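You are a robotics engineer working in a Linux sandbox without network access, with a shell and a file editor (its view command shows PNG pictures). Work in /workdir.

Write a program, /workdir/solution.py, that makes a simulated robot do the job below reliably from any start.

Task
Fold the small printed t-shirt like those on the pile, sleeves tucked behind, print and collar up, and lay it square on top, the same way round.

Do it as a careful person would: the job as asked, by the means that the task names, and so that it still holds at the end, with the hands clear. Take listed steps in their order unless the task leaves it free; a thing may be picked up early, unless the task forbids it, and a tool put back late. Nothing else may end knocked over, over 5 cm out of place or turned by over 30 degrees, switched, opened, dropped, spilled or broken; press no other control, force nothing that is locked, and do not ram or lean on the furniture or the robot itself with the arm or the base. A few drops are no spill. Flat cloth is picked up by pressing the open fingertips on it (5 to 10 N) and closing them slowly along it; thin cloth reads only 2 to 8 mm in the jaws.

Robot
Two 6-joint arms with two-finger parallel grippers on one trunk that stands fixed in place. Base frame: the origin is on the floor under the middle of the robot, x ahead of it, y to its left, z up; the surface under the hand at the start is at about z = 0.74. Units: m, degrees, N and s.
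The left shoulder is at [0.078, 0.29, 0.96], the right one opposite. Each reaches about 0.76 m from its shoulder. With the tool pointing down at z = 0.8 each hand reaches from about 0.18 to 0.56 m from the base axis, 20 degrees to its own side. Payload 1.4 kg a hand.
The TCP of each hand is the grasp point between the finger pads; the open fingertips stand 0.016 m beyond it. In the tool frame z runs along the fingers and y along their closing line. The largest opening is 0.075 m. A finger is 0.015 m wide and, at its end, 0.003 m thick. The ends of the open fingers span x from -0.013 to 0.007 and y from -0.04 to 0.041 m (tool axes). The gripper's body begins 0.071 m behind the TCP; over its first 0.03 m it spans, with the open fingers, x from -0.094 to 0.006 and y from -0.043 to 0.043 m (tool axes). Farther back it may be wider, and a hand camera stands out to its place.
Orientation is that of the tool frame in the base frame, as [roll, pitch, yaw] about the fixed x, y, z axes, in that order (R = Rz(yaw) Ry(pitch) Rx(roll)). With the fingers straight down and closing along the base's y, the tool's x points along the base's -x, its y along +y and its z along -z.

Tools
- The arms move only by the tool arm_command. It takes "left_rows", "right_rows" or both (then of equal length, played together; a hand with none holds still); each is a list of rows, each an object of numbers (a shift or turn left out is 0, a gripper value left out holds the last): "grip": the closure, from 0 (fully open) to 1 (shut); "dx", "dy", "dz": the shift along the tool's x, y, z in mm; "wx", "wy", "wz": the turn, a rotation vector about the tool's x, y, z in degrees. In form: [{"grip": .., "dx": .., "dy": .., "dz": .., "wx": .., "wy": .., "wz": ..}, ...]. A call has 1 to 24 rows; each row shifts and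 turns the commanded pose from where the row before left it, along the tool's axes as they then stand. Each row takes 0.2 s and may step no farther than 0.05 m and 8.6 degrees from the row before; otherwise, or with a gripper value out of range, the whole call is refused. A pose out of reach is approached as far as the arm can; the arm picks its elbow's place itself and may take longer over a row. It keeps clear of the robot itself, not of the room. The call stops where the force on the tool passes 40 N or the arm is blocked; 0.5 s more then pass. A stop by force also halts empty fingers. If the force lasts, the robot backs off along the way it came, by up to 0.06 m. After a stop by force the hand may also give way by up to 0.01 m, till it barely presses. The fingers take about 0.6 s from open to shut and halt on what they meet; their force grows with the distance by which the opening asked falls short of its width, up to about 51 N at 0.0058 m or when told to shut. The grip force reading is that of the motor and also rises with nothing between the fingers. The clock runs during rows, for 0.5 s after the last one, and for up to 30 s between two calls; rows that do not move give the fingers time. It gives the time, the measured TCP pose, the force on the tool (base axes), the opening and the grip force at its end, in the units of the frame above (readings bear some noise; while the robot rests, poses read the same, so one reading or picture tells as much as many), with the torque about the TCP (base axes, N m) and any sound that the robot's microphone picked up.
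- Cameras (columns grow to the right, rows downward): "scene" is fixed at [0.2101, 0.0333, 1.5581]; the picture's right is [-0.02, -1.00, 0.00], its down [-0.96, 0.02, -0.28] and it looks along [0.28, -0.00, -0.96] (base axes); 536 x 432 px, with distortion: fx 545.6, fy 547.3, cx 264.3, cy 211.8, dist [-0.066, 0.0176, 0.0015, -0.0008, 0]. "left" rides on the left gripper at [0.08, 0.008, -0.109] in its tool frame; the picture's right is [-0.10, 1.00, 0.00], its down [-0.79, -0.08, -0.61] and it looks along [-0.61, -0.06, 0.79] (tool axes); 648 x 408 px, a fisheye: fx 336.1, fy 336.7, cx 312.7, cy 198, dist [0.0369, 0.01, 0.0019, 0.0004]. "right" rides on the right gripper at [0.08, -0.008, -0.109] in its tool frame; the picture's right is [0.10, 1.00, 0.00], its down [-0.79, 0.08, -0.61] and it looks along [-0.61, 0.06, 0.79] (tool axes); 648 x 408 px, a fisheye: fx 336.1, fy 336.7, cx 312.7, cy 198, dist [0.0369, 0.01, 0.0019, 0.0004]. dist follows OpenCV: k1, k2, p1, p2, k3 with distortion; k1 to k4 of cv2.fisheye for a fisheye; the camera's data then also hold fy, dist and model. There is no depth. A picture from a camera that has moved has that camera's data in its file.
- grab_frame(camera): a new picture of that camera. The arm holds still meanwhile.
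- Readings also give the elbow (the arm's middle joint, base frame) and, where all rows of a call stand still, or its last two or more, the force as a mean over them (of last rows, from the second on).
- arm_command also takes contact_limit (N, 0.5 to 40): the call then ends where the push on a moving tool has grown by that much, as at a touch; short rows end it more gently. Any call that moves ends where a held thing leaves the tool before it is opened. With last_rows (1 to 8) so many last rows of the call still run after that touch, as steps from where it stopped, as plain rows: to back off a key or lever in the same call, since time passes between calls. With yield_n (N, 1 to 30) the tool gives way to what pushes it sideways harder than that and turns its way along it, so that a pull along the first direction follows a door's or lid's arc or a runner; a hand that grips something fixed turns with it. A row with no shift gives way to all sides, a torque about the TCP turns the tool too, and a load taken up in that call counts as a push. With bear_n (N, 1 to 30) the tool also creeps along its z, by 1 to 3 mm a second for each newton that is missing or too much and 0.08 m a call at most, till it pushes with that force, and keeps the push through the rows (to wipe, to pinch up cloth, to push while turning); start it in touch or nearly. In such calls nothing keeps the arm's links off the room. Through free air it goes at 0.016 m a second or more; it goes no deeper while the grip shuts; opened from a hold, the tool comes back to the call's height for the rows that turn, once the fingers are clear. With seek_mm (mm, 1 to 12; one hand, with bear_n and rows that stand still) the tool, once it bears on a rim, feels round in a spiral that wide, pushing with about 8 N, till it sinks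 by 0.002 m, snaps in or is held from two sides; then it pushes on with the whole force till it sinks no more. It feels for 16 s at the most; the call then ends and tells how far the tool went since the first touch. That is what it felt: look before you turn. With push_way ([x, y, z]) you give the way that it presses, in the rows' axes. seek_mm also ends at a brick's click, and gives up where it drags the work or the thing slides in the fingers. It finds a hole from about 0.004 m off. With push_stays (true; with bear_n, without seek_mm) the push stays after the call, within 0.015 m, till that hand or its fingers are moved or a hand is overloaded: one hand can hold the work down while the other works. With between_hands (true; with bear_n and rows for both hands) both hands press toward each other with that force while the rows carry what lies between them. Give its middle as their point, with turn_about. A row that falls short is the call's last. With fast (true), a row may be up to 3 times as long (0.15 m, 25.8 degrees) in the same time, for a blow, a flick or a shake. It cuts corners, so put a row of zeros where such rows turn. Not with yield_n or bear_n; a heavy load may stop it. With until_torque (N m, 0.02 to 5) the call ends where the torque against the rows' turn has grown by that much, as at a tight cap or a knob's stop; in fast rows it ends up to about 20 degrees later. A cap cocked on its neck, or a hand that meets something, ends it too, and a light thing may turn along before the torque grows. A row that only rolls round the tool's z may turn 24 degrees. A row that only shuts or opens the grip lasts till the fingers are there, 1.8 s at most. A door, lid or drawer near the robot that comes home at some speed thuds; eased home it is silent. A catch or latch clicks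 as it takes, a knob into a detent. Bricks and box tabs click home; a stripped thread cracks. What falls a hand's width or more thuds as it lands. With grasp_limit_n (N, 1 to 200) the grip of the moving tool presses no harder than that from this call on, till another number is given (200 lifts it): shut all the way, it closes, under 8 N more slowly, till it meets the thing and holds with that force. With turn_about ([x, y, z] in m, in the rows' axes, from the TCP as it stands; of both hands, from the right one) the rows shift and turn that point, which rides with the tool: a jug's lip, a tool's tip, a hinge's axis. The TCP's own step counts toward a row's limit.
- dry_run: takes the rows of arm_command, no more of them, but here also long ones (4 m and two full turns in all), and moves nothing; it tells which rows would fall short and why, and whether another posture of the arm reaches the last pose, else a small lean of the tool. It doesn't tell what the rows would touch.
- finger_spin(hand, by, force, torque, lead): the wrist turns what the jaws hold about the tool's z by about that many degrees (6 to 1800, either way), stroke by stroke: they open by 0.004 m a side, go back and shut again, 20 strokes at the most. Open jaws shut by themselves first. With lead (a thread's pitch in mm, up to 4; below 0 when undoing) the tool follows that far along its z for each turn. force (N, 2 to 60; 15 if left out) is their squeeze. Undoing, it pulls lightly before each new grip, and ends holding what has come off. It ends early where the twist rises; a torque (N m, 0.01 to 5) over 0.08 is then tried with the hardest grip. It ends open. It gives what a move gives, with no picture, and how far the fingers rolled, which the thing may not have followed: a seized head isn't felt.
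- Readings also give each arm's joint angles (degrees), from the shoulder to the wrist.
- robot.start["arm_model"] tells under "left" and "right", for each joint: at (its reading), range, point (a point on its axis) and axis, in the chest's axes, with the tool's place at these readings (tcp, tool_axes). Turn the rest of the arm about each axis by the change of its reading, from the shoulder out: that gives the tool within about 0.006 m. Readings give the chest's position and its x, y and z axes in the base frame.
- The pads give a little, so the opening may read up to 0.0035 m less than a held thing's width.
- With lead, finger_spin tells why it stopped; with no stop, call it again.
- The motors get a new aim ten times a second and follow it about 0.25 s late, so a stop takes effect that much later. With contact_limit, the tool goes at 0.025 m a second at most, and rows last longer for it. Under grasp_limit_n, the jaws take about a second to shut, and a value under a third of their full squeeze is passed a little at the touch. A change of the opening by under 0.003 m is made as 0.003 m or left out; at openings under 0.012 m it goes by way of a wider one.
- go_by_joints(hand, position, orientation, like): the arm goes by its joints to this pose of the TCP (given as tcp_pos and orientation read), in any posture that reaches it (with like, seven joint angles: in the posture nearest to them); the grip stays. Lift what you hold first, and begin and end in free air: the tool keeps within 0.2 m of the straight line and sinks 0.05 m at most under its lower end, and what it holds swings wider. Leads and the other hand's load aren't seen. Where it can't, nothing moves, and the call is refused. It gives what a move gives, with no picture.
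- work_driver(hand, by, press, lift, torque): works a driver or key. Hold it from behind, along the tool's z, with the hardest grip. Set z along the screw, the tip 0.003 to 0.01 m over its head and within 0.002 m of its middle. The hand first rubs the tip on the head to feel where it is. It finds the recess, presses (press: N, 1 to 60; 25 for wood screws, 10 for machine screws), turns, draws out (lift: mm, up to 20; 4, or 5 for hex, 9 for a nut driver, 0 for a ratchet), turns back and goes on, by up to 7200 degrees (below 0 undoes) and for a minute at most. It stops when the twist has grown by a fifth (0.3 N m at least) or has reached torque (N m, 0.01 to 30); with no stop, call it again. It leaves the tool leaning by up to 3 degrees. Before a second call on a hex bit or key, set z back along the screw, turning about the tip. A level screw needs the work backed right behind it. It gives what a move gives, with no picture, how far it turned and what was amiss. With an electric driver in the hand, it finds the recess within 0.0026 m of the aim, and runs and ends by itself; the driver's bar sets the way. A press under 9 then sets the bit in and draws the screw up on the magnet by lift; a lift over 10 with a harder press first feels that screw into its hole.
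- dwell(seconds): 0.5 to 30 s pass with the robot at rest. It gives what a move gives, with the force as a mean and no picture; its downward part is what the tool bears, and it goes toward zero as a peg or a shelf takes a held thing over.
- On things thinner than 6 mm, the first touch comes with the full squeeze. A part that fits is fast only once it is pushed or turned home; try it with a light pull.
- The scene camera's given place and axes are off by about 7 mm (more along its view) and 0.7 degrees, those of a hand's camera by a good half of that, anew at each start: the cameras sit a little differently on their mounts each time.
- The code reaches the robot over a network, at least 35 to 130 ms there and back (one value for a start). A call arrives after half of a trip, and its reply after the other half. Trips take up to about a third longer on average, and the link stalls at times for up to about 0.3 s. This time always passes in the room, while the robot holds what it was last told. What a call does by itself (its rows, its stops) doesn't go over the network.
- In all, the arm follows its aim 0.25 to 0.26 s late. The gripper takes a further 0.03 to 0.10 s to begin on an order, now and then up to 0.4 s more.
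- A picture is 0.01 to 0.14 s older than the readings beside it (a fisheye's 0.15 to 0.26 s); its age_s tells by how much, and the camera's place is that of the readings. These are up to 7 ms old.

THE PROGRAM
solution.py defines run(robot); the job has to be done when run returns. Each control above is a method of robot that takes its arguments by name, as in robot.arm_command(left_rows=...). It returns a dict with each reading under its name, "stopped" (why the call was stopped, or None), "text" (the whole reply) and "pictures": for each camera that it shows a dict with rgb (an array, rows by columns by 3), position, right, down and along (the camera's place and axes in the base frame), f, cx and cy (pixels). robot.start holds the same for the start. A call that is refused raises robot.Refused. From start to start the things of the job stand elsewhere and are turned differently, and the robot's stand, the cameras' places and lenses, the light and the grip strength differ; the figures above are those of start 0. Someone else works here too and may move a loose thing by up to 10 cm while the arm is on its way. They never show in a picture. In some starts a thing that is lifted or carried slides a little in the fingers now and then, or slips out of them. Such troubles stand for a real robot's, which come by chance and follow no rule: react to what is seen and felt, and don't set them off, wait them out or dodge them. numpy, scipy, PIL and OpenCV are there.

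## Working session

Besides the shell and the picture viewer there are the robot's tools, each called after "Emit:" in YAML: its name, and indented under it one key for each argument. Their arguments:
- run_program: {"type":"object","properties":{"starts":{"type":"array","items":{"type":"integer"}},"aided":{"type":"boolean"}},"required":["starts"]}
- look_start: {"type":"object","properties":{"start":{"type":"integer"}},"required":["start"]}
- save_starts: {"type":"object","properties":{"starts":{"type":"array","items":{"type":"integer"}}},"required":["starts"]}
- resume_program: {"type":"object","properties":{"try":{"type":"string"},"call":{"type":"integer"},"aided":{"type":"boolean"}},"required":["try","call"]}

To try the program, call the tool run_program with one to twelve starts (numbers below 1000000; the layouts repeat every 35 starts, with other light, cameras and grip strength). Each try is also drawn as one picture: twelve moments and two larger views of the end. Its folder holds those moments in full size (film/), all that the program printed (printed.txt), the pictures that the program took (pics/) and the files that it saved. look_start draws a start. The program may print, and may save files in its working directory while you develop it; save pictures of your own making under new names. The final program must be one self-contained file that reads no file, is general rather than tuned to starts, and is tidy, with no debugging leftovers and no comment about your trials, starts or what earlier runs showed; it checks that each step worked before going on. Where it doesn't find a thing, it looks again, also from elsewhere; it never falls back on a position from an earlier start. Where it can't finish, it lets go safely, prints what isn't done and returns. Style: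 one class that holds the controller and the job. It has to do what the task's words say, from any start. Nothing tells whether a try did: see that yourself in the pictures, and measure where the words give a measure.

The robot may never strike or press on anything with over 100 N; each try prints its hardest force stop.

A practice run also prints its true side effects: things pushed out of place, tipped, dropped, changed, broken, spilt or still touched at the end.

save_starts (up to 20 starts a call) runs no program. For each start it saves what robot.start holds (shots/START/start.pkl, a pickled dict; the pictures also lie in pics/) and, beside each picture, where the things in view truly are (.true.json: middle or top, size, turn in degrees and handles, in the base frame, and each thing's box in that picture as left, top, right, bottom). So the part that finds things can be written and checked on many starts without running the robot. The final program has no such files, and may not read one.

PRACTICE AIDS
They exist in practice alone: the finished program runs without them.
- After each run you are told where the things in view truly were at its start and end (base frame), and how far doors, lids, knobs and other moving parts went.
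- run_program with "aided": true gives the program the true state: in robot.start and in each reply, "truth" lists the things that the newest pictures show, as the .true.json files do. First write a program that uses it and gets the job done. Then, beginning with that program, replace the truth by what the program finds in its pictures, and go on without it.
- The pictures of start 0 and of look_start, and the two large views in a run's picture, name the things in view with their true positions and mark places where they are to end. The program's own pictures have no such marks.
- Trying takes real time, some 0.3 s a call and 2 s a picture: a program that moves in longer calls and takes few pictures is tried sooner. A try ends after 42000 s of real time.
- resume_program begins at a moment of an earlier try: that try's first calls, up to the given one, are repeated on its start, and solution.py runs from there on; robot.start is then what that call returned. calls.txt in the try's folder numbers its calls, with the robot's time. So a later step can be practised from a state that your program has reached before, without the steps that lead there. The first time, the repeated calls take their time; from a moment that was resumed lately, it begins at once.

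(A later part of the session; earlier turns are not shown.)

Emit:
run_program:
  starts: [585,583,571,570,580,574,568,593,531,592,579,590]
  aided: true

```text
start 585: the program ran to its end; ended at 295 s after 145 calls; force stops 0; side effects: none; picture: runs/039_start585/film.png
truly, at the start (base frame, m): small printed t-shirt middle [0.533, -0.033, 0.742], its own corners (two of the hem, then the upper outer ends) [[0.304, 0.136, 0.742], [0.3, -0.197, 0.742], [0.644, -0.287, 0.743], [0.651, 0.218, 0.743]], the middle of its top edge [0.736, -0.036, 0.742], 100% lying open; folded printed t-shirt middle [0.362, -0.406, 0.792], turned -92.0 degrees; folded printed t-shirt middle [0.366, -0.414, 0.771], turned -91.0 degrees; folded printed t-shirt middle [0.371, -0.41, 0.75], turned -94.0 degrees
truly, at the end (base frame, m): small printed t-shirt middle [0.355, -0.407, 0.816], its own corners (two of the hem, then the upper outer ends) [[0.424, -0.354, 0.81], [0.422, -0.432, 0.808], [0.417, -0.389, 0.811], [0.391, -0.423, 0.821]], the middle of its top edge [0.471, -0.411, 0.804], 30% lying open; folded printed t-shirt middle [0.366, -0.408, 0.792], turned -93.0 degrees; folded printed t-shirt middle [0.369, -0.413, 0.771], turned -91.0 degrees; folded printed t-shirt middle [0.373, -0.415, 0.75], turned -92.0 degrees; banded t-shirt roll middle [0.472, -0.648, 0.76], turned -89.0 degrees
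truly, parts that move: brown carton left bottom flap turns from 90 (shut) to 0 (open) degrees: 0 at the start, 0 to 0 on the way, 0 at the end; brown carton front bottom flap turns from 90 (shut) to 0 (open) degrees: 0 at the start, 0 to 0 on the way, 0 at the end; brown carton left wall turns from 90 (shut) to 0 (open) degrees: 2 at the start, 2 to 2 on the way, 2 at the end; brown carton left top flap turns from 90 (shut) to 0 (open) degrees: 0 at the start, 0 to 0 on the way, 0 at the end
The shirt lies folded on the pile.

start 583: the program ran to its end; ended at 295 s after 148 calls; force stops 0; side effects: none; picture: runs/039_start583/film.png
truly, at the start (base frame, m): small printed t-shirt middle [0.451, -0.035, 0.742], its own corners (two of the hem, then the upper outer ends) [[0.23, 0.145, 0.742], [0.21, -0.187, 0.742], [0.55, -0.294, 0.743], [0.581, 0.209, 0.743]], the middle of its top edge [0.654, -0.048, 0.742], 100% lying open; folded printed t-shirt middle [0.327, -0.398, 0.792], turned -98.0 degrees; folded printed t-shirt middle [0.33, -0.41, 0.771], turned -97.0 degrees; folded printed t-shirt middle [0.336, -0.407, 0.75], turned -99.0 degrees
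truly, at the end (base frame, m): small printed t-shirt middle [0.318, -0.391, 0.815], its own corners (two of the hem, then the upper outer ends) [[0.427, -0.35, 0.811], [0.39, -0.436, 0.805], [0.383, -0.372, 0.812], [0.348, -0.383, 0.821]], the middle of its top edge [0.431, -0.398, 0.804], 28% lying open; folded printed t-shirt middle [0.33, -0.397, 0.792], turned -99.0 degrees; folded printed t-shirt middle [0.333, -0.409, 0.771], turned -97.0 degrees; folded printed t-shirt middle [0.336, -0.41, 0.75], turned -98.0 degrees; banded t-shirt roll middle [0.422, -0.648, 0.76], turned -89.0 degrees
truly, parts that move: brown carton left bottom flap turns from 90 (shut) to 0 (open) degrees: 0 at the start, 0 to 0 on the way, 0 at the end; brown carton front bottom flap turns from 90 (shut) to 0 (open) degrees: 0 at the start, 0 to 0 on the way, 0 at the end; brown carton left wall turns from 90 (shut) to 0 (open) degrees: 2 at the start, 2 to 2 on the way, 2 at the end; brown carton left top flap turns from 90 (shut) to 0 (open) degrees: 0 at the start, 0 to 0 on the way, 0 at the end
The shirt lies folded on the pile.

start 571: the program ran to its end; ended at 279 s after 139 calls; force stops 0; side effects: none; picture: runs/039_start571/film.png
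truly, at the start (base frame, m): small printed t-shirt middle [0.451, -0.037, 0.742], its own corners (two of the hem, then the upper outer ends) [[0.232, 0.145, 0.742], [0.209, -0.187, 0.742], [0.548, -0.297, 0.743], [0.583, 0.206, 0.743]], the middle of its top edge [0.653, -0.052, 0.742], 100% lying open; folded printed t-shirt middle [0.34, -0.43, 0.792], turned -92.0 degrees; folded printed t-shirt middle [0.343, -0.438, 0.771], turned -91.0 degrees; folded printed t-shirt middle [0.349, -0.434, 0.75], turned -94.0 degrees
truly, at the end (base frame, m): small printed t-shirt middle [0.329, -0.433, 0.816], its own corners (two of the hem, then the upper outer ends) [[0.401, -0.388, 0.812], [0.412, -0.473, 0.808], [0.4, -0.431, 0.817], [0.382, -0.449, 0.819]], the middle of its top edge [0.439, -0.44, 0.804], 29% lying open; folded printed t-shirt middle [0.341, -0.43, 0.792], turned -93.0 degrees; folded printed t-shirt middle [0.346, -0.437, 0.771], turned -91.0 degrees; folded printed t-shirt middle [0.35, -0.438, 0.75], turned -93.0 degrees; banded t-shirt roll middle [0.422, -0.648, 0.76], turned -89.0 degrees
truly, parts that move: brown carton left bottom flap turns from 90 (shut) to 0 (open) degrees: 0 at the start, 0 to 0 on the way, 0 at the end; brown carton front bottom flap turns from 90 (shut) to 0 (open) degrees: 0 at the start, 0 to 0 on the way, 0 at the end; brown carton left wall turns from 90 (shut) to 0 (open) degrees: 2 at the start, 2 to 2 on the way, 2 at the end; brown carton left top flap turns from 90 (shut) to 0 (open) degrees: 0 at the start, 0 to 0 on the way, 0 at the end; brown carton front top flap turns from 90 (shut) to 0 (open) degrees: 0 at the start, 0 to 0 on the way, 0 at the end
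The shirt lies folded on the pile.

start 570: the program ran to its end; ended at 323 s after 162 calls; force stops 0; side effects: none; picture: runs/039_start570/film.png
truly, at the start (base frame, m): small printed t-shirt middle [0.488, -0.069, 0.742], its own corners (two of the hem, then the upper outer ends) [[0.28, 0.127, 0.742], [0.237, -0.204, 0.742], [0.569, -0.334, 0.743], [0.634, 0.166, 0.743]], the middle of its top edge [0.689, -0.095, 0.742], 100% lying open; folded printed t-shirt middle [0.35, -0.481, 0.792], turned -94.0 degrees; folded printed t-shirt middle [0.354, -0.49, 0.771], turned -93.0 degrees; folded printed t-shirt middle [0.359, -0.487, 0.75], turned -96.0 degrees
truly, at the end (base frame, m): small printed t-shirt middle [0.343, -0.484, 0.817], its own corners (two of the hem, then the upper outer ends) [[0.425, -0.486, 0.807], [0.417, -0.538, 0.81], [0.426, -0.516, 0.812], [0.391, -0.48, 0.824]], the middle of its top edge [0.453, -0.471, 0.808], 27% lying open; folded printed t-shirt middle [0.356, -0.483, 0.792], turned -95.0 degrees; folded printed t-shirt middle [0.359, -0.488, 0.771], turned -95.0 degrees; folded printed t-shirt middle [0.36, -0.487, 0.75], turned -95.0 degrees; banded t-shirt roll middle [0.472, -0.698, 0.76], turned -89.0 degrees
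truly, parts that move: brown carton left bottom flap turns from 90 (shut) to 0 (open) degrees: 0 at the start, 0 to 0 on the way, 0 at the end; brown carton front bottom flap turns from 90 (shut) to 0 (open) degrees: 0 at the start, 0 to 0 on the way, 0 at the end; brown carton left wall turns from 90 (shut) to 0 (open) degrees: 2 at the start, 2 to 2 on the way, 2 at the end; brown carton left top flap turns from 90 (shut) to 0 (open) degrees: 0 at the start, 0 to 0 on the way, 0 at the end
The shirt lies folded on the pile.

start 580: the program ran to its end; ended at 322 s after 157 calls; force stops 0; side effects: none; picture: runs/039_start580/film.png
truly, at the start (base frame, m): small printed t-shirt middle [0.506, -0.032, 0.742], its own corners (two of the hem, then the upper outer ends) [[0.286, 0.149, 0.742], [0.264, -0.183, 0.742], [0.604, -0.292, 0.743], [0.637, 0.212, 0.743]], the middle of its top edge [0.709, -0.046, 0.742], 100% lying open; folded printed t-shirt middle [0.437, -0.429, 0.792], turned -94.0 degrees; folded printed t-shirt middle [0.44, -0.438, 0.771], turned -93.0 degrees; folded printed t-shirt middle [0.446, -0.434, 0.75], turned -95.0 degrees
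truly, at the end (base frame, m): small printed t-shirt middle [0.435, -0.425, 0.815], its own corners (two of the hem, then the upper outer ends) [[0.51, -0.396, 0.807], [0.516, -0.453, 0.809], [0.501, -0.417, 0.808], [0.477, -0.432, 0.817]], the middle of its top edge [0.547, -0.428, 0.808], 27% lying open; folded printed t-shirt middle [0.436, -0.428, 0.792], turned -95.0 degrees; folded printed t-shirt middle [0.44, -0.434, 0.771], turned -95.0 degrees; folded printed t-shirt middle [0.443, -0.433, 0.75], turned -95.0 degrees; banded t-shirt roll middle [0.472, -0.648, 0.76], turned -89.0 degrees
truly, parts that move: brown carton left bottom flap turns from 90 (shut) to 0 (open) degrees: 0 at the start, 0 to 0 on the way, 0 at the end; brown carton left wall turns from 90 (shut) to 0 (open) degrees: 2 at the start, 2 to 2 on the way, 2 at the end; brown carton front bottom flap turns from 90 (shut) to 0 (open) degrees: 0 at the start, 0 to 0 on the way, 0 at the end; brown carton left top flap turns from 90 (shut) to 0 (open) degrees: 0 at the start, 0 to 0 on the way, 0 at the end; brown carton front top flap turns from 90 (shut) to 0 (open) degrees: 0 at the start, 0 to 0 on the way, 0 at the end
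The shirt lies folded on the pile.

start 574: the program ran to its end; ended at 323 s after 162 calls; force stops 0; side effects: none; picture: runs/039_start574/film.png
truly, at the start (base frame, m): small printed t-shirt middle [0.53, -0.073, 0.742], its own corners (two of the hem, then the upper outer ends) [[0.309, 0.107, 0.742], [0.289, -0.226, 0.742], [0.63, -0.332, 0.743], [0.659, 0.172, 0.743]], the middle of its top edge [0.733, -0.085, 0.742], 100% lying open; folded printed t-shirt middle [0.423, -0.48, 0.792], turned -86.0 degrees; folded printed t-shirt middle [0.43, -0.483, 0.771], turned -85.0 degrees; folded printed t-shirt middle [0.435, -0.478, 0.75], turned -87.0 degrees
truly, at the end (base frame, m): small printed t-shirt middle [0.411, -0.484, 0.815], its own corners (two of the hem, then the upper outer ends) [[0.508, -0.399, 0.804], [0.494, -0.543, 0.806], [0.476, -0.453, 0.815], [0.458, -0.487, 0.809]], the middle of its top edge [0.527, -0.458, 0.804], 28% lying open; folded printed t-shirt middle [0.422, -0.481, 0.792], turned -85.0 degrees; folded printed t-shirt middle [0.43, -0.477, 0.771], turned -85.0 degrees; folded printed t-shirt middle [0.433, -0.476, 0.75], turned -85.0 degrees; banded t-shirt roll middle [0.472, -0.698, 0.76], turned -89.0 degrees
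truly, parts that move: brown carton left bottom flap turns from 90 (shut) to 0 (open) degrees: 0 at the start, 0 to 0 on the way, 0 at the end; brown carton left wall turns from 90 (shut) to 0 (open) degrees: 2 at the start, 2 to 2 on the way, 2 at the end; brown carton front bottom flap turns from 90 (shut) to 0 (open) degrees: 0 at the start, 0 to 0 on the way, 0 at the end; brown carton left top flap turns from 90 (shut) to 0 (open) degrees: 0 at the start, 0 to 0 on the way, 0 at the end; brown carton front top flap turns from 90 (shut) to 0 (open) degrees: 0 at the start, 0 to 0 on the way, 0 at the end
The shirt lies folded on the pile.

start 568: the program ran to its end; ended at 281 s after 140 calls; force stops 0; side effects: none; picture: runs/039_start568/film.png
truly, at the start (base frame, m): small printed t-shirt middle [0.445, -0.07, 0.742], its own corners (two of the hem, then the upper outer ends) [[0.204, 0.082, 0.742], [0.225, -0.25, 0.742], [0.575, -0.314, 0.743], [0.544, 0.189, 0.743]], the middle of its top edge [0.648, -0.057, 0.742], 100% lying open; folded printed t-shirt middle [0.438, -0.482, 0.792], turned -88.0 degrees; folded printed t-shirt middle [0.445, -0.487, 0.771], turned -87.0 degrees; folded printed t-shirt middle [0.448, -0.483, 0.75], turned -90.0 degrees
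truly, at the end (base frame, m): small printed t-shirt middle [0.439, -0.482, 0.816], its own corners (two of the hem, then the upper outer ends) [[0.518, -0.448, 0.814], [0.519, -0.509, 0.808], [0.505, -0.465, 0.815], [0.493, -0.479, 0.815]], the middle of its top edge [0.549, -0.476, 0.804], 28% lying open; folded printed t-shirt middle [0.444, -0.484, 0.792], turned -88.0 degrees; folded printed t-shirt middle [0.451, -0.483, 0.771], turned -88.0 degrees; folded printed t-shirt middle [0.454, -0.481, 0.75], turned -88.0 degrees; banded t-shirt roll middle [0.422, -0.698, 0.76], turned -89.0 degrees
truly, parts that move: brown carton left bottom flap turns from 90 (shut) to 0 (open) degrees: 0 at the start, 0 to 0 on the way, 0 at the end; brown carton left wall turns from 90 (shut) to 0 (open) degrees: 2 at the start, 2 to 2 on the way, 2 at the end; brown carton front bottom flap turns from 90 (shut) to 0 (open) degrees: 0 at the start, 0 to 0 on the way, 0 at the end; brown carton left top flap turns from 90 (shut) to 0 (open) degrees: 0 at the start, 0 to 0 on the way, 0 at the end; brown carton front top flap turns from 90 (shut) to 0 (open) degrees: 0 at the start, 0 to 0 on the way, 0 at the end
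The shirt lies folded on the pile.

start 593: the program ran to its end; ended at 291 s after 140 calls; force stops 0; side effects: none; picture: runs/039_start593/film.png
truly, at the start (base frame, m): small printed t-shirt middle [0.428, -0.054, 0.742], its own corners (two of the hem, then the upper outer ends) [[0.191, 0.105, 0.742], [0.202, -0.228, 0.742], [0.551, -0.302, 0.742], [0.534, 0.202, 0.743]], the middle of its top edge [0.631, -0.047, 0.742], 100% lying open; folded printed t-shirt middle [0.319, -0.464, 0.792], turned -94.0 degrees; folded printed t-shirt middle [0.322, -0.474, 0.771], turned -93.0 degrees; folded printed t-shirt middle [0.328, -0.47, 0.75], turned -96.0 degrees
truly, at the end (base frame, m): small printed t-shirt middle [0.31, -0.471, 0.817], its own corners (two of the hem, then the upper outer ends) [[0.389, -0.427, 0.817], [0.381, -0.498, 0.807], [0.387, -0.459, 0.815], [0.341, -0.452, 0.807]], the middle of its top edge [0.424, -0.477, 0.804], 28% lying open; folded printed t-shirt middle [0.323, -0.47, 0.792], turned -97.0 degrees; folded printed t-shirt middle [0.326, -0.476, 0.771], turned -97.0 degrees; folded printed t-shirt middle [0.329, -0.476, 0.75], turned -97.0 degrees; banded t-shirt roll middle [0.422, -0.698, 0.76], turned -89.0 degrees
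truly, parts that move: brown carton left bottom flap turns from 90 (shut) to 0 (open) degrees: 0 at the start, 0 to 0 on the way, 0 at the end; brown carton front bottom flap turns from 90 (shut) to 0 (open) degrees: 0 at the start, 0 to 0 on the way, 0 at the end; brown carton left wall turns from 90 (shut) to 0 (open) degrees: 2 at the start, 2 to 2 on the way, 2 at the end; brown carton left top flap turns from 90 (shut) to 0 (open) degrees: 0 at the start, 0 to 0 on the way, 0 at the end
The shirt lies folded on the pile.

start 531: the program ran to its end; ended at 271 s after 139 calls; force stops 0; side effects: none; picture: runs/039_start531/film.png
truly, at the start (base frame, m): small printed t-shirt middle [0.481, 0.003, 0.742], its own corners (two of the hem, then the upper outer ends) [[0.251, 0.171, 0.742], [0.248, -0.162, 0.742], [0.594, -0.25, 0.743], [0.598, 0.254, 0.743]], the middle of its top edge [0.684, 0.002, 0.742], 100% lying open; folded printed t-shirt middle [0.334, -0.442, 0.792], turned -81.0 degrees; folded printed t-shirt middle [0.34, -0.443, 0.771], turned -80.0 degrees; folded printed t-shirt middle [0.345, -0.436, 0.75], turned -83.0 degrees
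truly, at the end (base frame, m): small printed t-shirt middle [0.317, -0.44, 0.815], its own corners (two of the hem, then the upper outer ends) [[0.387, -0.39, 0.812], [0.417, -0.51, 0.807], [0.356, -0.452, 0.809], [0.376, -0.415, 0.809]], the middle of its top edge [0.429, -0.424, 0.804], 28% lying open; folded printed t-shirt middle [0.334, -0.439, 0.792], turned -80.0 degrees; folded printed t-shirt middle [0.339, -0.438, 0.771], turned -78.0 degrees; folded printed t-shirt middle [0.345, -0.436, 0.75], turned -81.0 degrees; banded t-shirt roll middle [0.422, -0.648, 0.76], turned -89.0 degrees
truly, parts that move: brown carton left bottom flap turns from 90 (shut) to 0 (open) degrees: 0 at the start, 0 to 0 on the way, 0 at the end; brown carton front bottom flap turns from 90 (shut) to 0 (open) degrees: 0 at the start, 0 to 0 on the way, 0 at the end; brown carton left wall turns from 90 (shut) to 0 (open) degrees: 2 at the start, 2 to 2 on the way, 2 at the end; brown carton left top flap turns from 90 (shut) to 0 (open) degrees: 0 at the start, 0 to 0 on the way, 0 at the end; brown carton front top flap turns from 90 (shut) to 0 (open) degrees: 0 at the start, 0 to 0 on the way, 0 at the end
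The shirt lies folded on the pile.

start 592: the program ran to its end; ended at 234 s after 128 calls; force stops 0; side effects: none; picture: runs/039_start592/film.png
truly, at the start (base frame, m): small printed t-shirt middle [0.476, 0.024, 0.742], its own corners (two of the hem, then the upper outer ends) [[0.251, 0.199, 0.742], [0.239, -0.134, 0.742], [0.582, -0.232, 0.743], [0.6, 0.272, 0.743]], the middle of its top edge [0.679, 0.017, 0.742], 100% lying open; folded printed t-shirt middle [0.306, -0.345, 0.792], turned -87.0 degrees; folded printed t-shirt middle [0.312, -0.348, 0.771], turned -85.0 degrees; folded printed t-shirt middle [0.318, -0.344, 0.75], turned -88.0 degrees
truly, at the end (base frame, m): small printed t-shirt middle [0.29, -0.35, 0.815], its own corners (two of the hem, then the upper outer ends) [[0.387, -0.331, 0.814], [0.39, -0.442, 0.81], [0.334, -0.335, 0.815], [0.334, -0.337, 0.809]], the middle of its top edge [0.394, -0.318, 0.813], 27% lying open; folded printed t-shirt middle [0.306, -0.345, 0.792], turned -87.0 degrees; folded printed t-shirt middle [0.312, -0.348, 0.771], turned -85.0 degrees; folded printed t-shirt middle [0.318, -0.344, 0.75], turned -88.0 degrees; banded t-shirt roll middle [0.422, -0.598, 0.76], turned -89.0 degrees
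truly, parts that move: brown carton left bottom flap turns from 90 (shut) to 0 (open) degrees: 0 at the start, 0 to 0 on the way, 0 at the end; brown carton left wall turns from 90 (shut) to 0 (open) degrees: 2 at the start, 2 to 2 on the way, 2 at the end; brown carton front bottom flap turns from 90 (shut) to 0 (open) degrees: 0 at the start, 0 to 0 on the way, 0 at the end
The shirt lies folded on the pile.

start 579: the program ran to its end; ended at 367 s after 183 calls; force stops 0; side effects: none; picture: runs/039_start579/film.png
truly, at the start (base frame, m): small printed t-shirt middle [0.522, -0.001, 0.742], its own corners (two of the hem, then the upper outer ends) [[0.3, 0.178, 0.742], [0.282, -0.155, 0.742], [0.623, -0.26, 0.743], [0.651, 0.244, 0.743]], the middle of its top edge [0.725, -0.013, 0.742], 100% lying open; folded printed t-shirt middle [0.371, -0.412, 0.792], turned -107.0 degrees; folded printed t-shirt middle [0.371, -0.423, 0.771], turned -106.0 degrees; folded printed t-shirt middle [0.378, -0.417, 0.75], turned -108.0 degrees
truly, at the end (base frame, m): small printed t-shirt middle [0.363, -0.407, 0.816], its own corners (two of the hem, then the upper outer ends) [[0.436, -0.428, 0.807], [0.449, -0.478, 0.817], [0.388, -0.393, 0.824], [0.426, -0.459, 0.821]], the middle of its top edge [0.456, -0.463, 0.813], 26% lying open; folded printed t-shirt middle [0.374, -0.412, 0.792], turned -108.0 degrees; folded printed t-shirt middle [0.376, -0.415, 0.771], turned -108.0 degrees; folded printed t-shirt middle [0.38, -0.416, 0.75], turned -108.0 degrees; banded t-shirt roll middle [0.472, -0.648, 0.76], turned -89.0 degrees
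truly, parts that move: brown carton left bottom flap turns from 90 (shut) to 0 (open) degrees: 0 at the start, 0 to 0 on the way, 0 at the end; brown carton front bottom flap turns from 90 (shut) to 0 (open) degrees: 0 at the start, 0 to 0 on the way, 0 at the end; brown carton left wall turns from 90 (shut) to 0 (open) degrees: 2 at the start, 2 to 2 on the way, 2 at the end
The shirt lies folded on the pile.

start 590: the program ran to its end; ended at 269 s after 144 calls; force stops 0; side effects: none; picture: runs/039_start590/film.png
truly, at the start (base frame, m): small printed t-shirt middle [0.438, 0.022, 0.742], its own corners (two of the hem, then the upper outer ends) [[0.231, 0.218, 0.742], [0.186, -0.112, 0.742], [0.518, -0.243, 0.743], [0.586, 0.257, 0.743]], the middle of its top edge [0.639, -0.005, 0.742], 100% lying open; folded printed t-shirt middle [0.374, -0.389, 0.792], turned -79.0 degrees; folded printed t-shirt middle [0.38, -0.39, 0.771], turned -78.0 degrees; folded printed t-shirt middle [0.384, -0.382, 0.75], turned -81.0 degrees
truly, at the end (base frame, m): small printed t-shirt middle [0.362, -0.388, 0.816], its own corners (two of the hem, then the upper outer ends) [[0.427, -0.369, 0.81], [0.455, -0.431, 0.809], [0.392, -0.381, 0.809], [0.446, -0.396, 0.807]], the middle of its top edge [0.467, -0.383, 0.804], 27% lying open; folded printed t-shirt middle [0.374, -0.389, 0.792], turned -79.0 degrees; folded printed t-shirt middle [0.38, -0.39, 0.771], turned -78.0 degrees; folded printed t-shirt middle [0.384, -0.382, 0.75], turned -81.0 degrees; banded t-shirt roll middle [0.422, -0.598, 0.76], turned -89.0 degrees
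truly, parts that move: brown carton left bottom flap turns from 90 (shut) to 0 (open) degrees: 0 at the start, 0 to 0 on the way, 0 at the end; brown carton left wall turns from 90 (shut) to 0 (open) degrees: 2 at the start, 2 to 2 on the way, 2 at the end; brown carton front bottom flap turns from 90 (shut) to 0 (open) degrees: 0 at the start, 0 to 0 on the way, 0 at the end; brown carton left top flap turns from 90 (shut) to 0 (open) degrees: 0 at the start, 0 to 0 on the way, 0 at the end; brown carton front top flap turns from 90 (shut) to 0 (open) degrees: 0 at the start, 0 to 0 on the way, 0 at the end
The shirt lies folded on the pile.
```

```bash
cd /workdir; python3 dev/pin.py 39 | cut -c1-150; python3 dev/ev2.py 39 all | awk '{k=$1; if(k!=p){if(p)print l; print}; p=k; l=$0} END{print l}' | cut -c1-170
```

```text
39 579 L19 fr 5.2/5.3 5.2/5.6            [175, 173, 174, 172, 169, 165]       top 45 neck (95 -24 19) hem (60 0 9) (93 -37 18)
39 531 L 6 fr 5.3/5.9                    [182, 180, 177, 173, 167, 163]       top 41 neck (88 2 2) hem (57 41 10) (69 -78 10)
39 590 L30 fr 5.5/5.5                    [166, 167, 169, 171, 171, 172]       top 42 neck (86 -10 2) hem (50 11 13) (67 -54 13)
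39 592 L32 fr 5.6/4.5 5.6/4.5            [182, 176, 177, 175, 167, 161]       top 44 neck (84 24 12) hem (78 7 12) (79 -95 11)
39 571 L11 FL 4.1/4.8                    [175, 178, 180, 178, 176, 180]       top 40 neck (98 -4 2) hem (52 41 11) (72 -35 13)
39 583 L23 FL 4.2/5.3                    [180, 175, 173, 171, 169, 169]       top 42 neck (97 18 2) hem (87 61 9) (65 -22 12)
39 580 L20 FL 5.1/5.1                    [178, 174, 173, 172, 166, 163]       top 49 neck (106 15 8) hem (65 35 6) (76 -12 11)
39 568 L 8 FL 5.3/5.3                    [178, 175, 175, 173, 170, 169]       top 41 neck (102 5 2) hem (72 31 10) (73 -24 8)
39 570 L10 FL 5.5/5.5 5.5/5.5            [182, 182, 178, 176, 173, 170]       top 49 neck (91 25 7) hem (67 1 4) (67 -32 10)
39 593 L33 FL 5.6/5.2                    [168, 165, 161, 161, 162, 166]       top 40 neck (97 12 3) hem (58 52 15) (56 -13 10)
39 574 L14 FL 5.7/5.7 4.2/5.7            [176, 177, 178, 175, 176, 173]       top 51 neck (97 27 2) hem (92 70 7) (67 -54 6)
39 585 L25 FL 5.9/5.7                    [188, 185, 185, 185, 181, 180]       top 41 neck (105 -1 2) hem (58 55 20) (53 -22 6)
531 0 off   -3 top 42 mid [-18, 2] neck [89, 3] 2 corners [[-110, -75], [-105, 90], [73, -101], [102, 76]] hem [[57, 42], [69, -78]] [10, 10]
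531 3 off   10 top 32 mid [-17, 2] neck [96, -2] 2 corners [[-116, -72], [-107, 92], [71, -107], [105, 74]] hem [[61, 39], [69, -84]] [10, 5]
568 0 off    5 top 42 mid [-4, 3] neck [102, 6] 2 corners [[-101, -79], [-91, 85], [78, -110], [96, 103]] hem [[73, 31], [74, -25]] [10, 8]
568 3 off    9 top 33 mid [-5, 2] neck [105, 4] 2 corners [[-107, -80], [-103, 78], [88, -104], [96, 103]] hem [[75, 33], [74, -28]] [12, 6]
570 0 off   26 top 50 mid [-12, 1] neck [91, 25] 7 corners [[-102, -78], [-100, 80], [80, 98], [100, -78]] hem [[67, 2], [67, -32]] [4, 10]
570 4 off   20 top 39 mid [-13, -2] neck [96, 20] 6 corners [[-107, -81], [-103, 81], [85, 96], [88, -95]] hem [[69, 3], [66, -49]] [5, 8]
571 0 off   -5 top 41 mid [-12, -2] neck [98, -4] 2 corners [[-112, -82], [-98, 81], [85, -100], [86, 100]] hem [[52, 42], [73, -36]] [12, 14]
571 3 off    1 top 32 mid [-12, -4] neck [98, -5] 2 corners [[-115, -83], [-101, 81], [86, -104], [88, 102]] hem [[58, 45], [73, -39]] [10, 6]
574 0 off   12 top 52 mid [-11, 1] neck [97, 28] 2 corners [[-108, -89], [-92, 82], [93, 71], [99, -82]] hem [[93, 71], [68, -54]] [7, 6]
574 4 off   13 top 36 mid [-11, -2] neck [107, 14] 2 corners [[-111, -89], [-95, 83], [96, -96], [110, 57]] hem [[93, 74], [66, -68]] [2, 4]
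579 0 off  -12 top 46 mid [-11, 0] neck [95, -24] 20 corners [[-103, -76], [-94, 88], [78, -92], [101, 77]] hem [[61, 0], [94, -37]] [9, 19]
579 6 off   -9 top 36 mid [-12, 1] neck [94, -23] 11 corners [[-106, -75], [-95, 90], [82, -92], [102, 84]] hem [[64, 4], [92, -40]] [5, 15]
580 0 off   12 top 50 mid [-2, 5] neck [106, 16] 8 corners [[-94, -75], [-94, 84], [90, 97], [105, -94]] hem [[65, 35], [77, -13]] [6, 12]
580 4 off   11 top 38 mid [-1, 3] neck [111, 10] 6 corners [[-95, -80], [-95, 83], [95, 95], [107, -99]] hem [[71, 38], [82, -18]] [5, 7]
583 0 off   10 top 43 mid [-12, 6] neck [98, 18] 2 corners [[-106, 85], [-101, -87], [82, 104], [91, -71]] hem [[87, 61], [65, -22]] [9, 13]
583 4 off   13 top 33 mid [-13, 4] neck [100, 15] 2 corners [[-111, 85], [-103, -89], [77, 106], [92, -77]] hem [[88, 62], [65, -29]] [9, 3]
585 0 off    0 top 42 mid [-11, -2] neck [105, -1] 2 corners [[-108, -90], [-106, 85], [77, 101], [98, -90]] hem [[58, 55], [53, -22]] [21, 6]
585 3 off    9 top 34 mid [-11, 0] neck [105, 2] 2 corners [[-109, 85], [-106, -94], [76, 106], [100, -87]] hem [[55, 57], [57, -21]] [8, 6]
590 0 off   -9 top 43 mid [-13, 6] neck [87, -11] 2 corners [[-116, -73], [-103, 85], [84, -78], [89, 108]] hem [[50, 12], [68, -55]] [14, 14]
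590 4 off  -10 top 33 mid [-12, 3] neck [92, -12] 2 corners [[-115, -79], [-103, 85], [91, 107], [109, -64]] hem [[56, 10], [71, -57]] [8, 7]
592 0 off    9 top 45 mid [-17, -3] neck [84, 25] 13 corners [[-115, 73], [-104, -87], [68, 103], [79, -95]] hem [[79, 8], [79, -95]] [13, 12]
592 2 off    7 top 37 mid [-16, -4] neck [89, 22] 11 corners [[-118, 73], [-107, -88], [73, 100], [79, -101]] hem [[82, 10], [79, -101]] [12, 8]
593 0 off    9 top 41 mid [-13, 1] neck [97, 13] 3 corners [[-106, -83], [-106, 75], [90, -97], [96, 87]] hem [[59, 52], [56, -13]] [16, 10]
593 3 off    2 top 36 mid [-13, -3] neck [101, 5] 2 corners [[-109, -86], [-103, 78], [89, -104], [99, 84]] hem [[60, 51], [61, -21]] [15, 5]
```

View /workdir/dev/sheet.png

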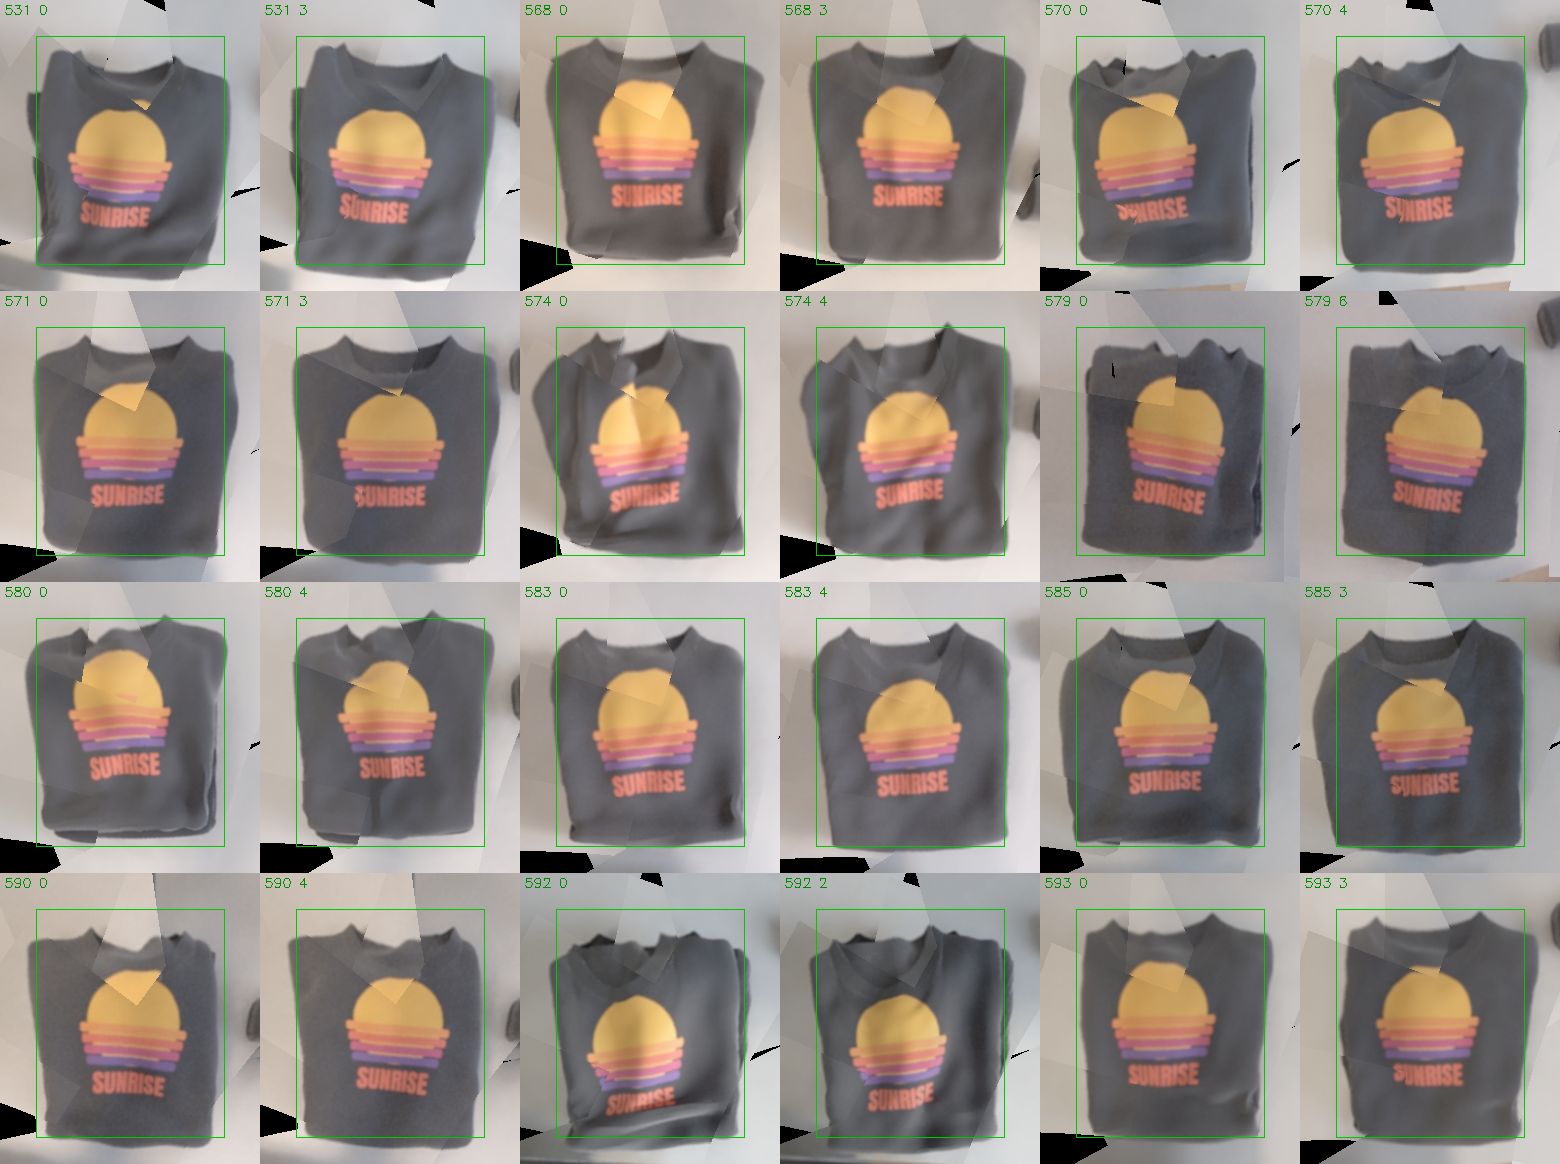

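```bash
cd /workdir && ls runs | cut -c1-3 | uniq -c | tr '\n' ' '; for d in runs/0[01]*_* runs/02[0-2]*; do [ -f $d/log.txt ] && { echo -n "$(basename $d) "; grep -E '^close' $d/log.txt | grep -oE ' o[0-9.]+' | tr -d '\n'; echo; }; done | tail -90 | awk '{n=NF; print $1,$(n-5),$(n-4),"|",$(n-3),$(n-2),"|",$(n-1),$n}' | column -c 200
```

```text
      1 002       1 004       1 005       4 006      12 007       3 008       8 009       6 010      11 011      12 012      12 013       8 014      12 015      12 016      12 017      12 018      12 019       1 020      12 021      12 022       1 025       1 026       1 027      12 028      12 029      12 030      12 031       6 032      12 033      12 034       1 036      12 037      12 038      12 039 bash: column: command not found
awk: cmd. line:1: (FILENAME=- FNR=1) fatal: attempt to access field -4
```

```bash
cd /workdir && python3 - <<'E'
import glob,re,os
for d in sorted(glob.glob('runs/0[012]*_*')):
    f=d+'/log.txt' if os.path.exists(d+'/log.txt') else d+'/printed.txt'
    if not os.path.exists(f): continue
    L=open(f).read().split('\n')
    k=[i for i,l in enumerate(L) if l.startswith(('lay_on','lay '))]
    if not k: continue
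    cl=[re.findall(r' o([\d.]+)',l) for l in L[:k[-1]] if l.startswith('close')]
    if cl and cl[-1] and min(map(float,cl[-1]))<4.3 or cl and len(cl)>1 and d>'runs/019' and len(cl)>3 and min(map(float,cl[-2]))>3.3: print(d[5:],['/'.join(c) for c in cl[-3:]])
E
```

```text
009_start111 ['3.1/3.1']
009_start146 ['0.0/0.0']
009_start181 ['0.0/0.0']
009_start216 ['3.4/3.1']
009_start251 ['2.7/2.3']
009_start41 ['3.2/2.5']
009_start6 ['3.2/2.6']
009_start76 ['3.0/3.0']
011_start111 ['2.9/0.0', '3.1/0.0', '22.9/2.6']
011_start146 ['3.4/2.9', '3.4/2.7', '22.4/3.0']
011_start181 ['2.9/0.0', '0.0/0.0', '22.1/0.0']
011_start216 ['3.1/0.0', '0.0/0.0', '22.1/0.0']
011_start251 ['2.7/74.9', '22.6/2.7']
011_start286 ['3.2/2.8']
011_start321 ['2.9/2.7']
011_start41 ['2.7/0.0', '2.9/0.0', '2.9/2.9']
011_start6 ['2.6/0.0', '2.9/0.0', '22.9/3.5']
011_start76 ['3.0/1.9', '3.2/3.4', '22.1/3.2']
012_start108 ['22.8/3.4', '22.8/0.4', '22.8/3.7']
012_start143 ['3.0/3.0', '22.8/6.9', '22.8/3.0']
012_start146 ['3.2/2.7', '3.0/3.2', '4.2/5.4']
012_start178 ['22.9/0.0', '22.9/3.2', '22.9/2.0']
012_start213 ['3.1/3.1', '22.9/3.9', '22.9/3.1']
012_start3 ['3.0/2.9', '22.9/3.7', '22.9/3.2']
012_start38 ['3.0/3.0', '22.8/6.3', '22.8/3.0']
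012_start41 ['5.6/22.6', '22.3/5.3', '4.5/2.2']
012_start76 ['5.4/4.2', '4.8/5.3', '4.2/1.6']
013_start22 ['3.2/3.2', '3.5/1.9', '1.9/0.0']
013_start24 ['3.1/3.6', '2.8/3.1', '0.0/2.5']
013_start3 ['3.0/2.2', '3.0/3.4', '0.0/0.0']
013_start38 ['3.0/2.3', '3.0/3.3', '3.3/3.6']
013_start41 ['3.0/2.7', '3.0/3.3', '2.2/3.2']
013_start6 ['2.9/2.6', '2.9/3.2', '2.9/1.7']
013_start73 ['3.0/3.3', '3.0/3.3', '4.1/4.1']
013_start8 ['2.7/3.2', '2.9/3.6', '2.9/0.0']
016_start1 ['3.0/4.0', '3.0/3.0', '3.2/3.7']
016_start27 ['2.9/3.0', '3.6/3.0', '6.1/4.0']
016_start3 ['3.0/4.3', '4.0/3.2', '5.3/2.5']
016_start31 ['3.6/3.4', '3.0/3.0', '4.9/1.8']
016_start5 ['3.1/2.9', '3.1/3.4', '4.7/3.9']
017_start0 ['3.0/3.4', '3.0/3.4', '5.3/3.4']
017_start19 ['2.8/3.4', '3.2/3.4', '5.6/2.8']
017_start8 ['4.0/2.9', '3.4/3.2', '3.2/5.7']
018_start8 ['3.4/3.4', '3.2/3.4', '4.2/5.0']
019_start26 ['3.2/2.9', '3.8/5.8', '4.9/5.8']
021_start6 ['2.9/2.6', '3.8/3.5', '5.2/5.5']
022_start0 ['3.0/75.0', '3.0/3.0', '3.5/3.4']
022_start22 ['3.2/74.9', '3.2/2.9', '2.9/1.9']
022_start26 ['3.2/75.1', '3.2/2.6', '2.9/2.9']
022_start57 ['3.1/2.5', '5.4/3.7', '5.3/5.3']
022_start61 ['3.3/75.1', '3.3/2.6', '3.0/3.0']
022_start8 ['75.0/3.2', '3.8/3.2', '3.4/3.2']
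029_start127 ['3.2/3.1', '3.1/2.5', '4.2/5.5']
029_start4 ['3.4/3.4', '3.6/3.4', '5.5/5.2']
029_start92 ['2.9/2.9', '3.2/2.2', '4.2/5.4']
```

```bash
cd /workdir && cat dev/raw.py; ls runs/017_start0/pics | tail -5; ls runs/016_start1/pics | tail -4; ls runs/017_start0/film | tr '\n' ' '
```

```text
import sys,glob,cv2,numpy as np
rows=[]
for a in sys.argv[1:]:
    d=glob.glob(f'/workdir/runs/{a}')[0]
    fs=sorted(f for f in glob.glob(d+'/pics/*_right.png'))[-3:]
    ims=[]
    for f in fs:
        im=cv2.imread(f)[20:380,130:520]
        im=(255*(im/255.)**0.5).astype('u1')
        im=cv2.resize(im,None,fx=1.25,fy=1.25,interpolation=cv2.INTER_CUBIC)
        cv2.putText(im,a[-3:],(5,20),0,0.7,(0,160,0),2); ims.append(im)
    rows.append(np.hstack(ims))
cv2.imwrite('/workdir/dev/raw_sheet.png',np.vstack(rows))
109_right.png
111_right.json
111_right.png
113_right.json
113_right.png
091_right.json
091_right.png
094_right.json
094_right.png
00_0s.png 01_13s.png 02_29s.png 03_43s.png 04_59s.png 05_74s.png 06_86s.png 07_99s.png 08_122s.png 09_134s.png 10_164s.png 11_186s.png 
```

```bash
cd /workdir && python3 - <<'E'
import glob,cv2,numpy as np
ims=[]
for a in '016_start1 016_start3 016_start31 016_start5 017_start0 017_start19 017_start8 018_start8'.split():
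    for f in sorted(glob.glob(f'runs/{a}/pics/*_right.png'))[-2:]:
        im=cv2.imread(f)[0:340,140:510]; im=(255*(im/255.)**0.5).astype('u1'); cv2.putText(im,a,(5,20),0,0.6,(0,160,0),2); ims.append(im)
cv2.imwrite('dev/raw_sheet.png',np.vstack([np.hstack(ims[i:i+4]) for i in range(0,16,4)]))
E
```

```text
(no output)
```

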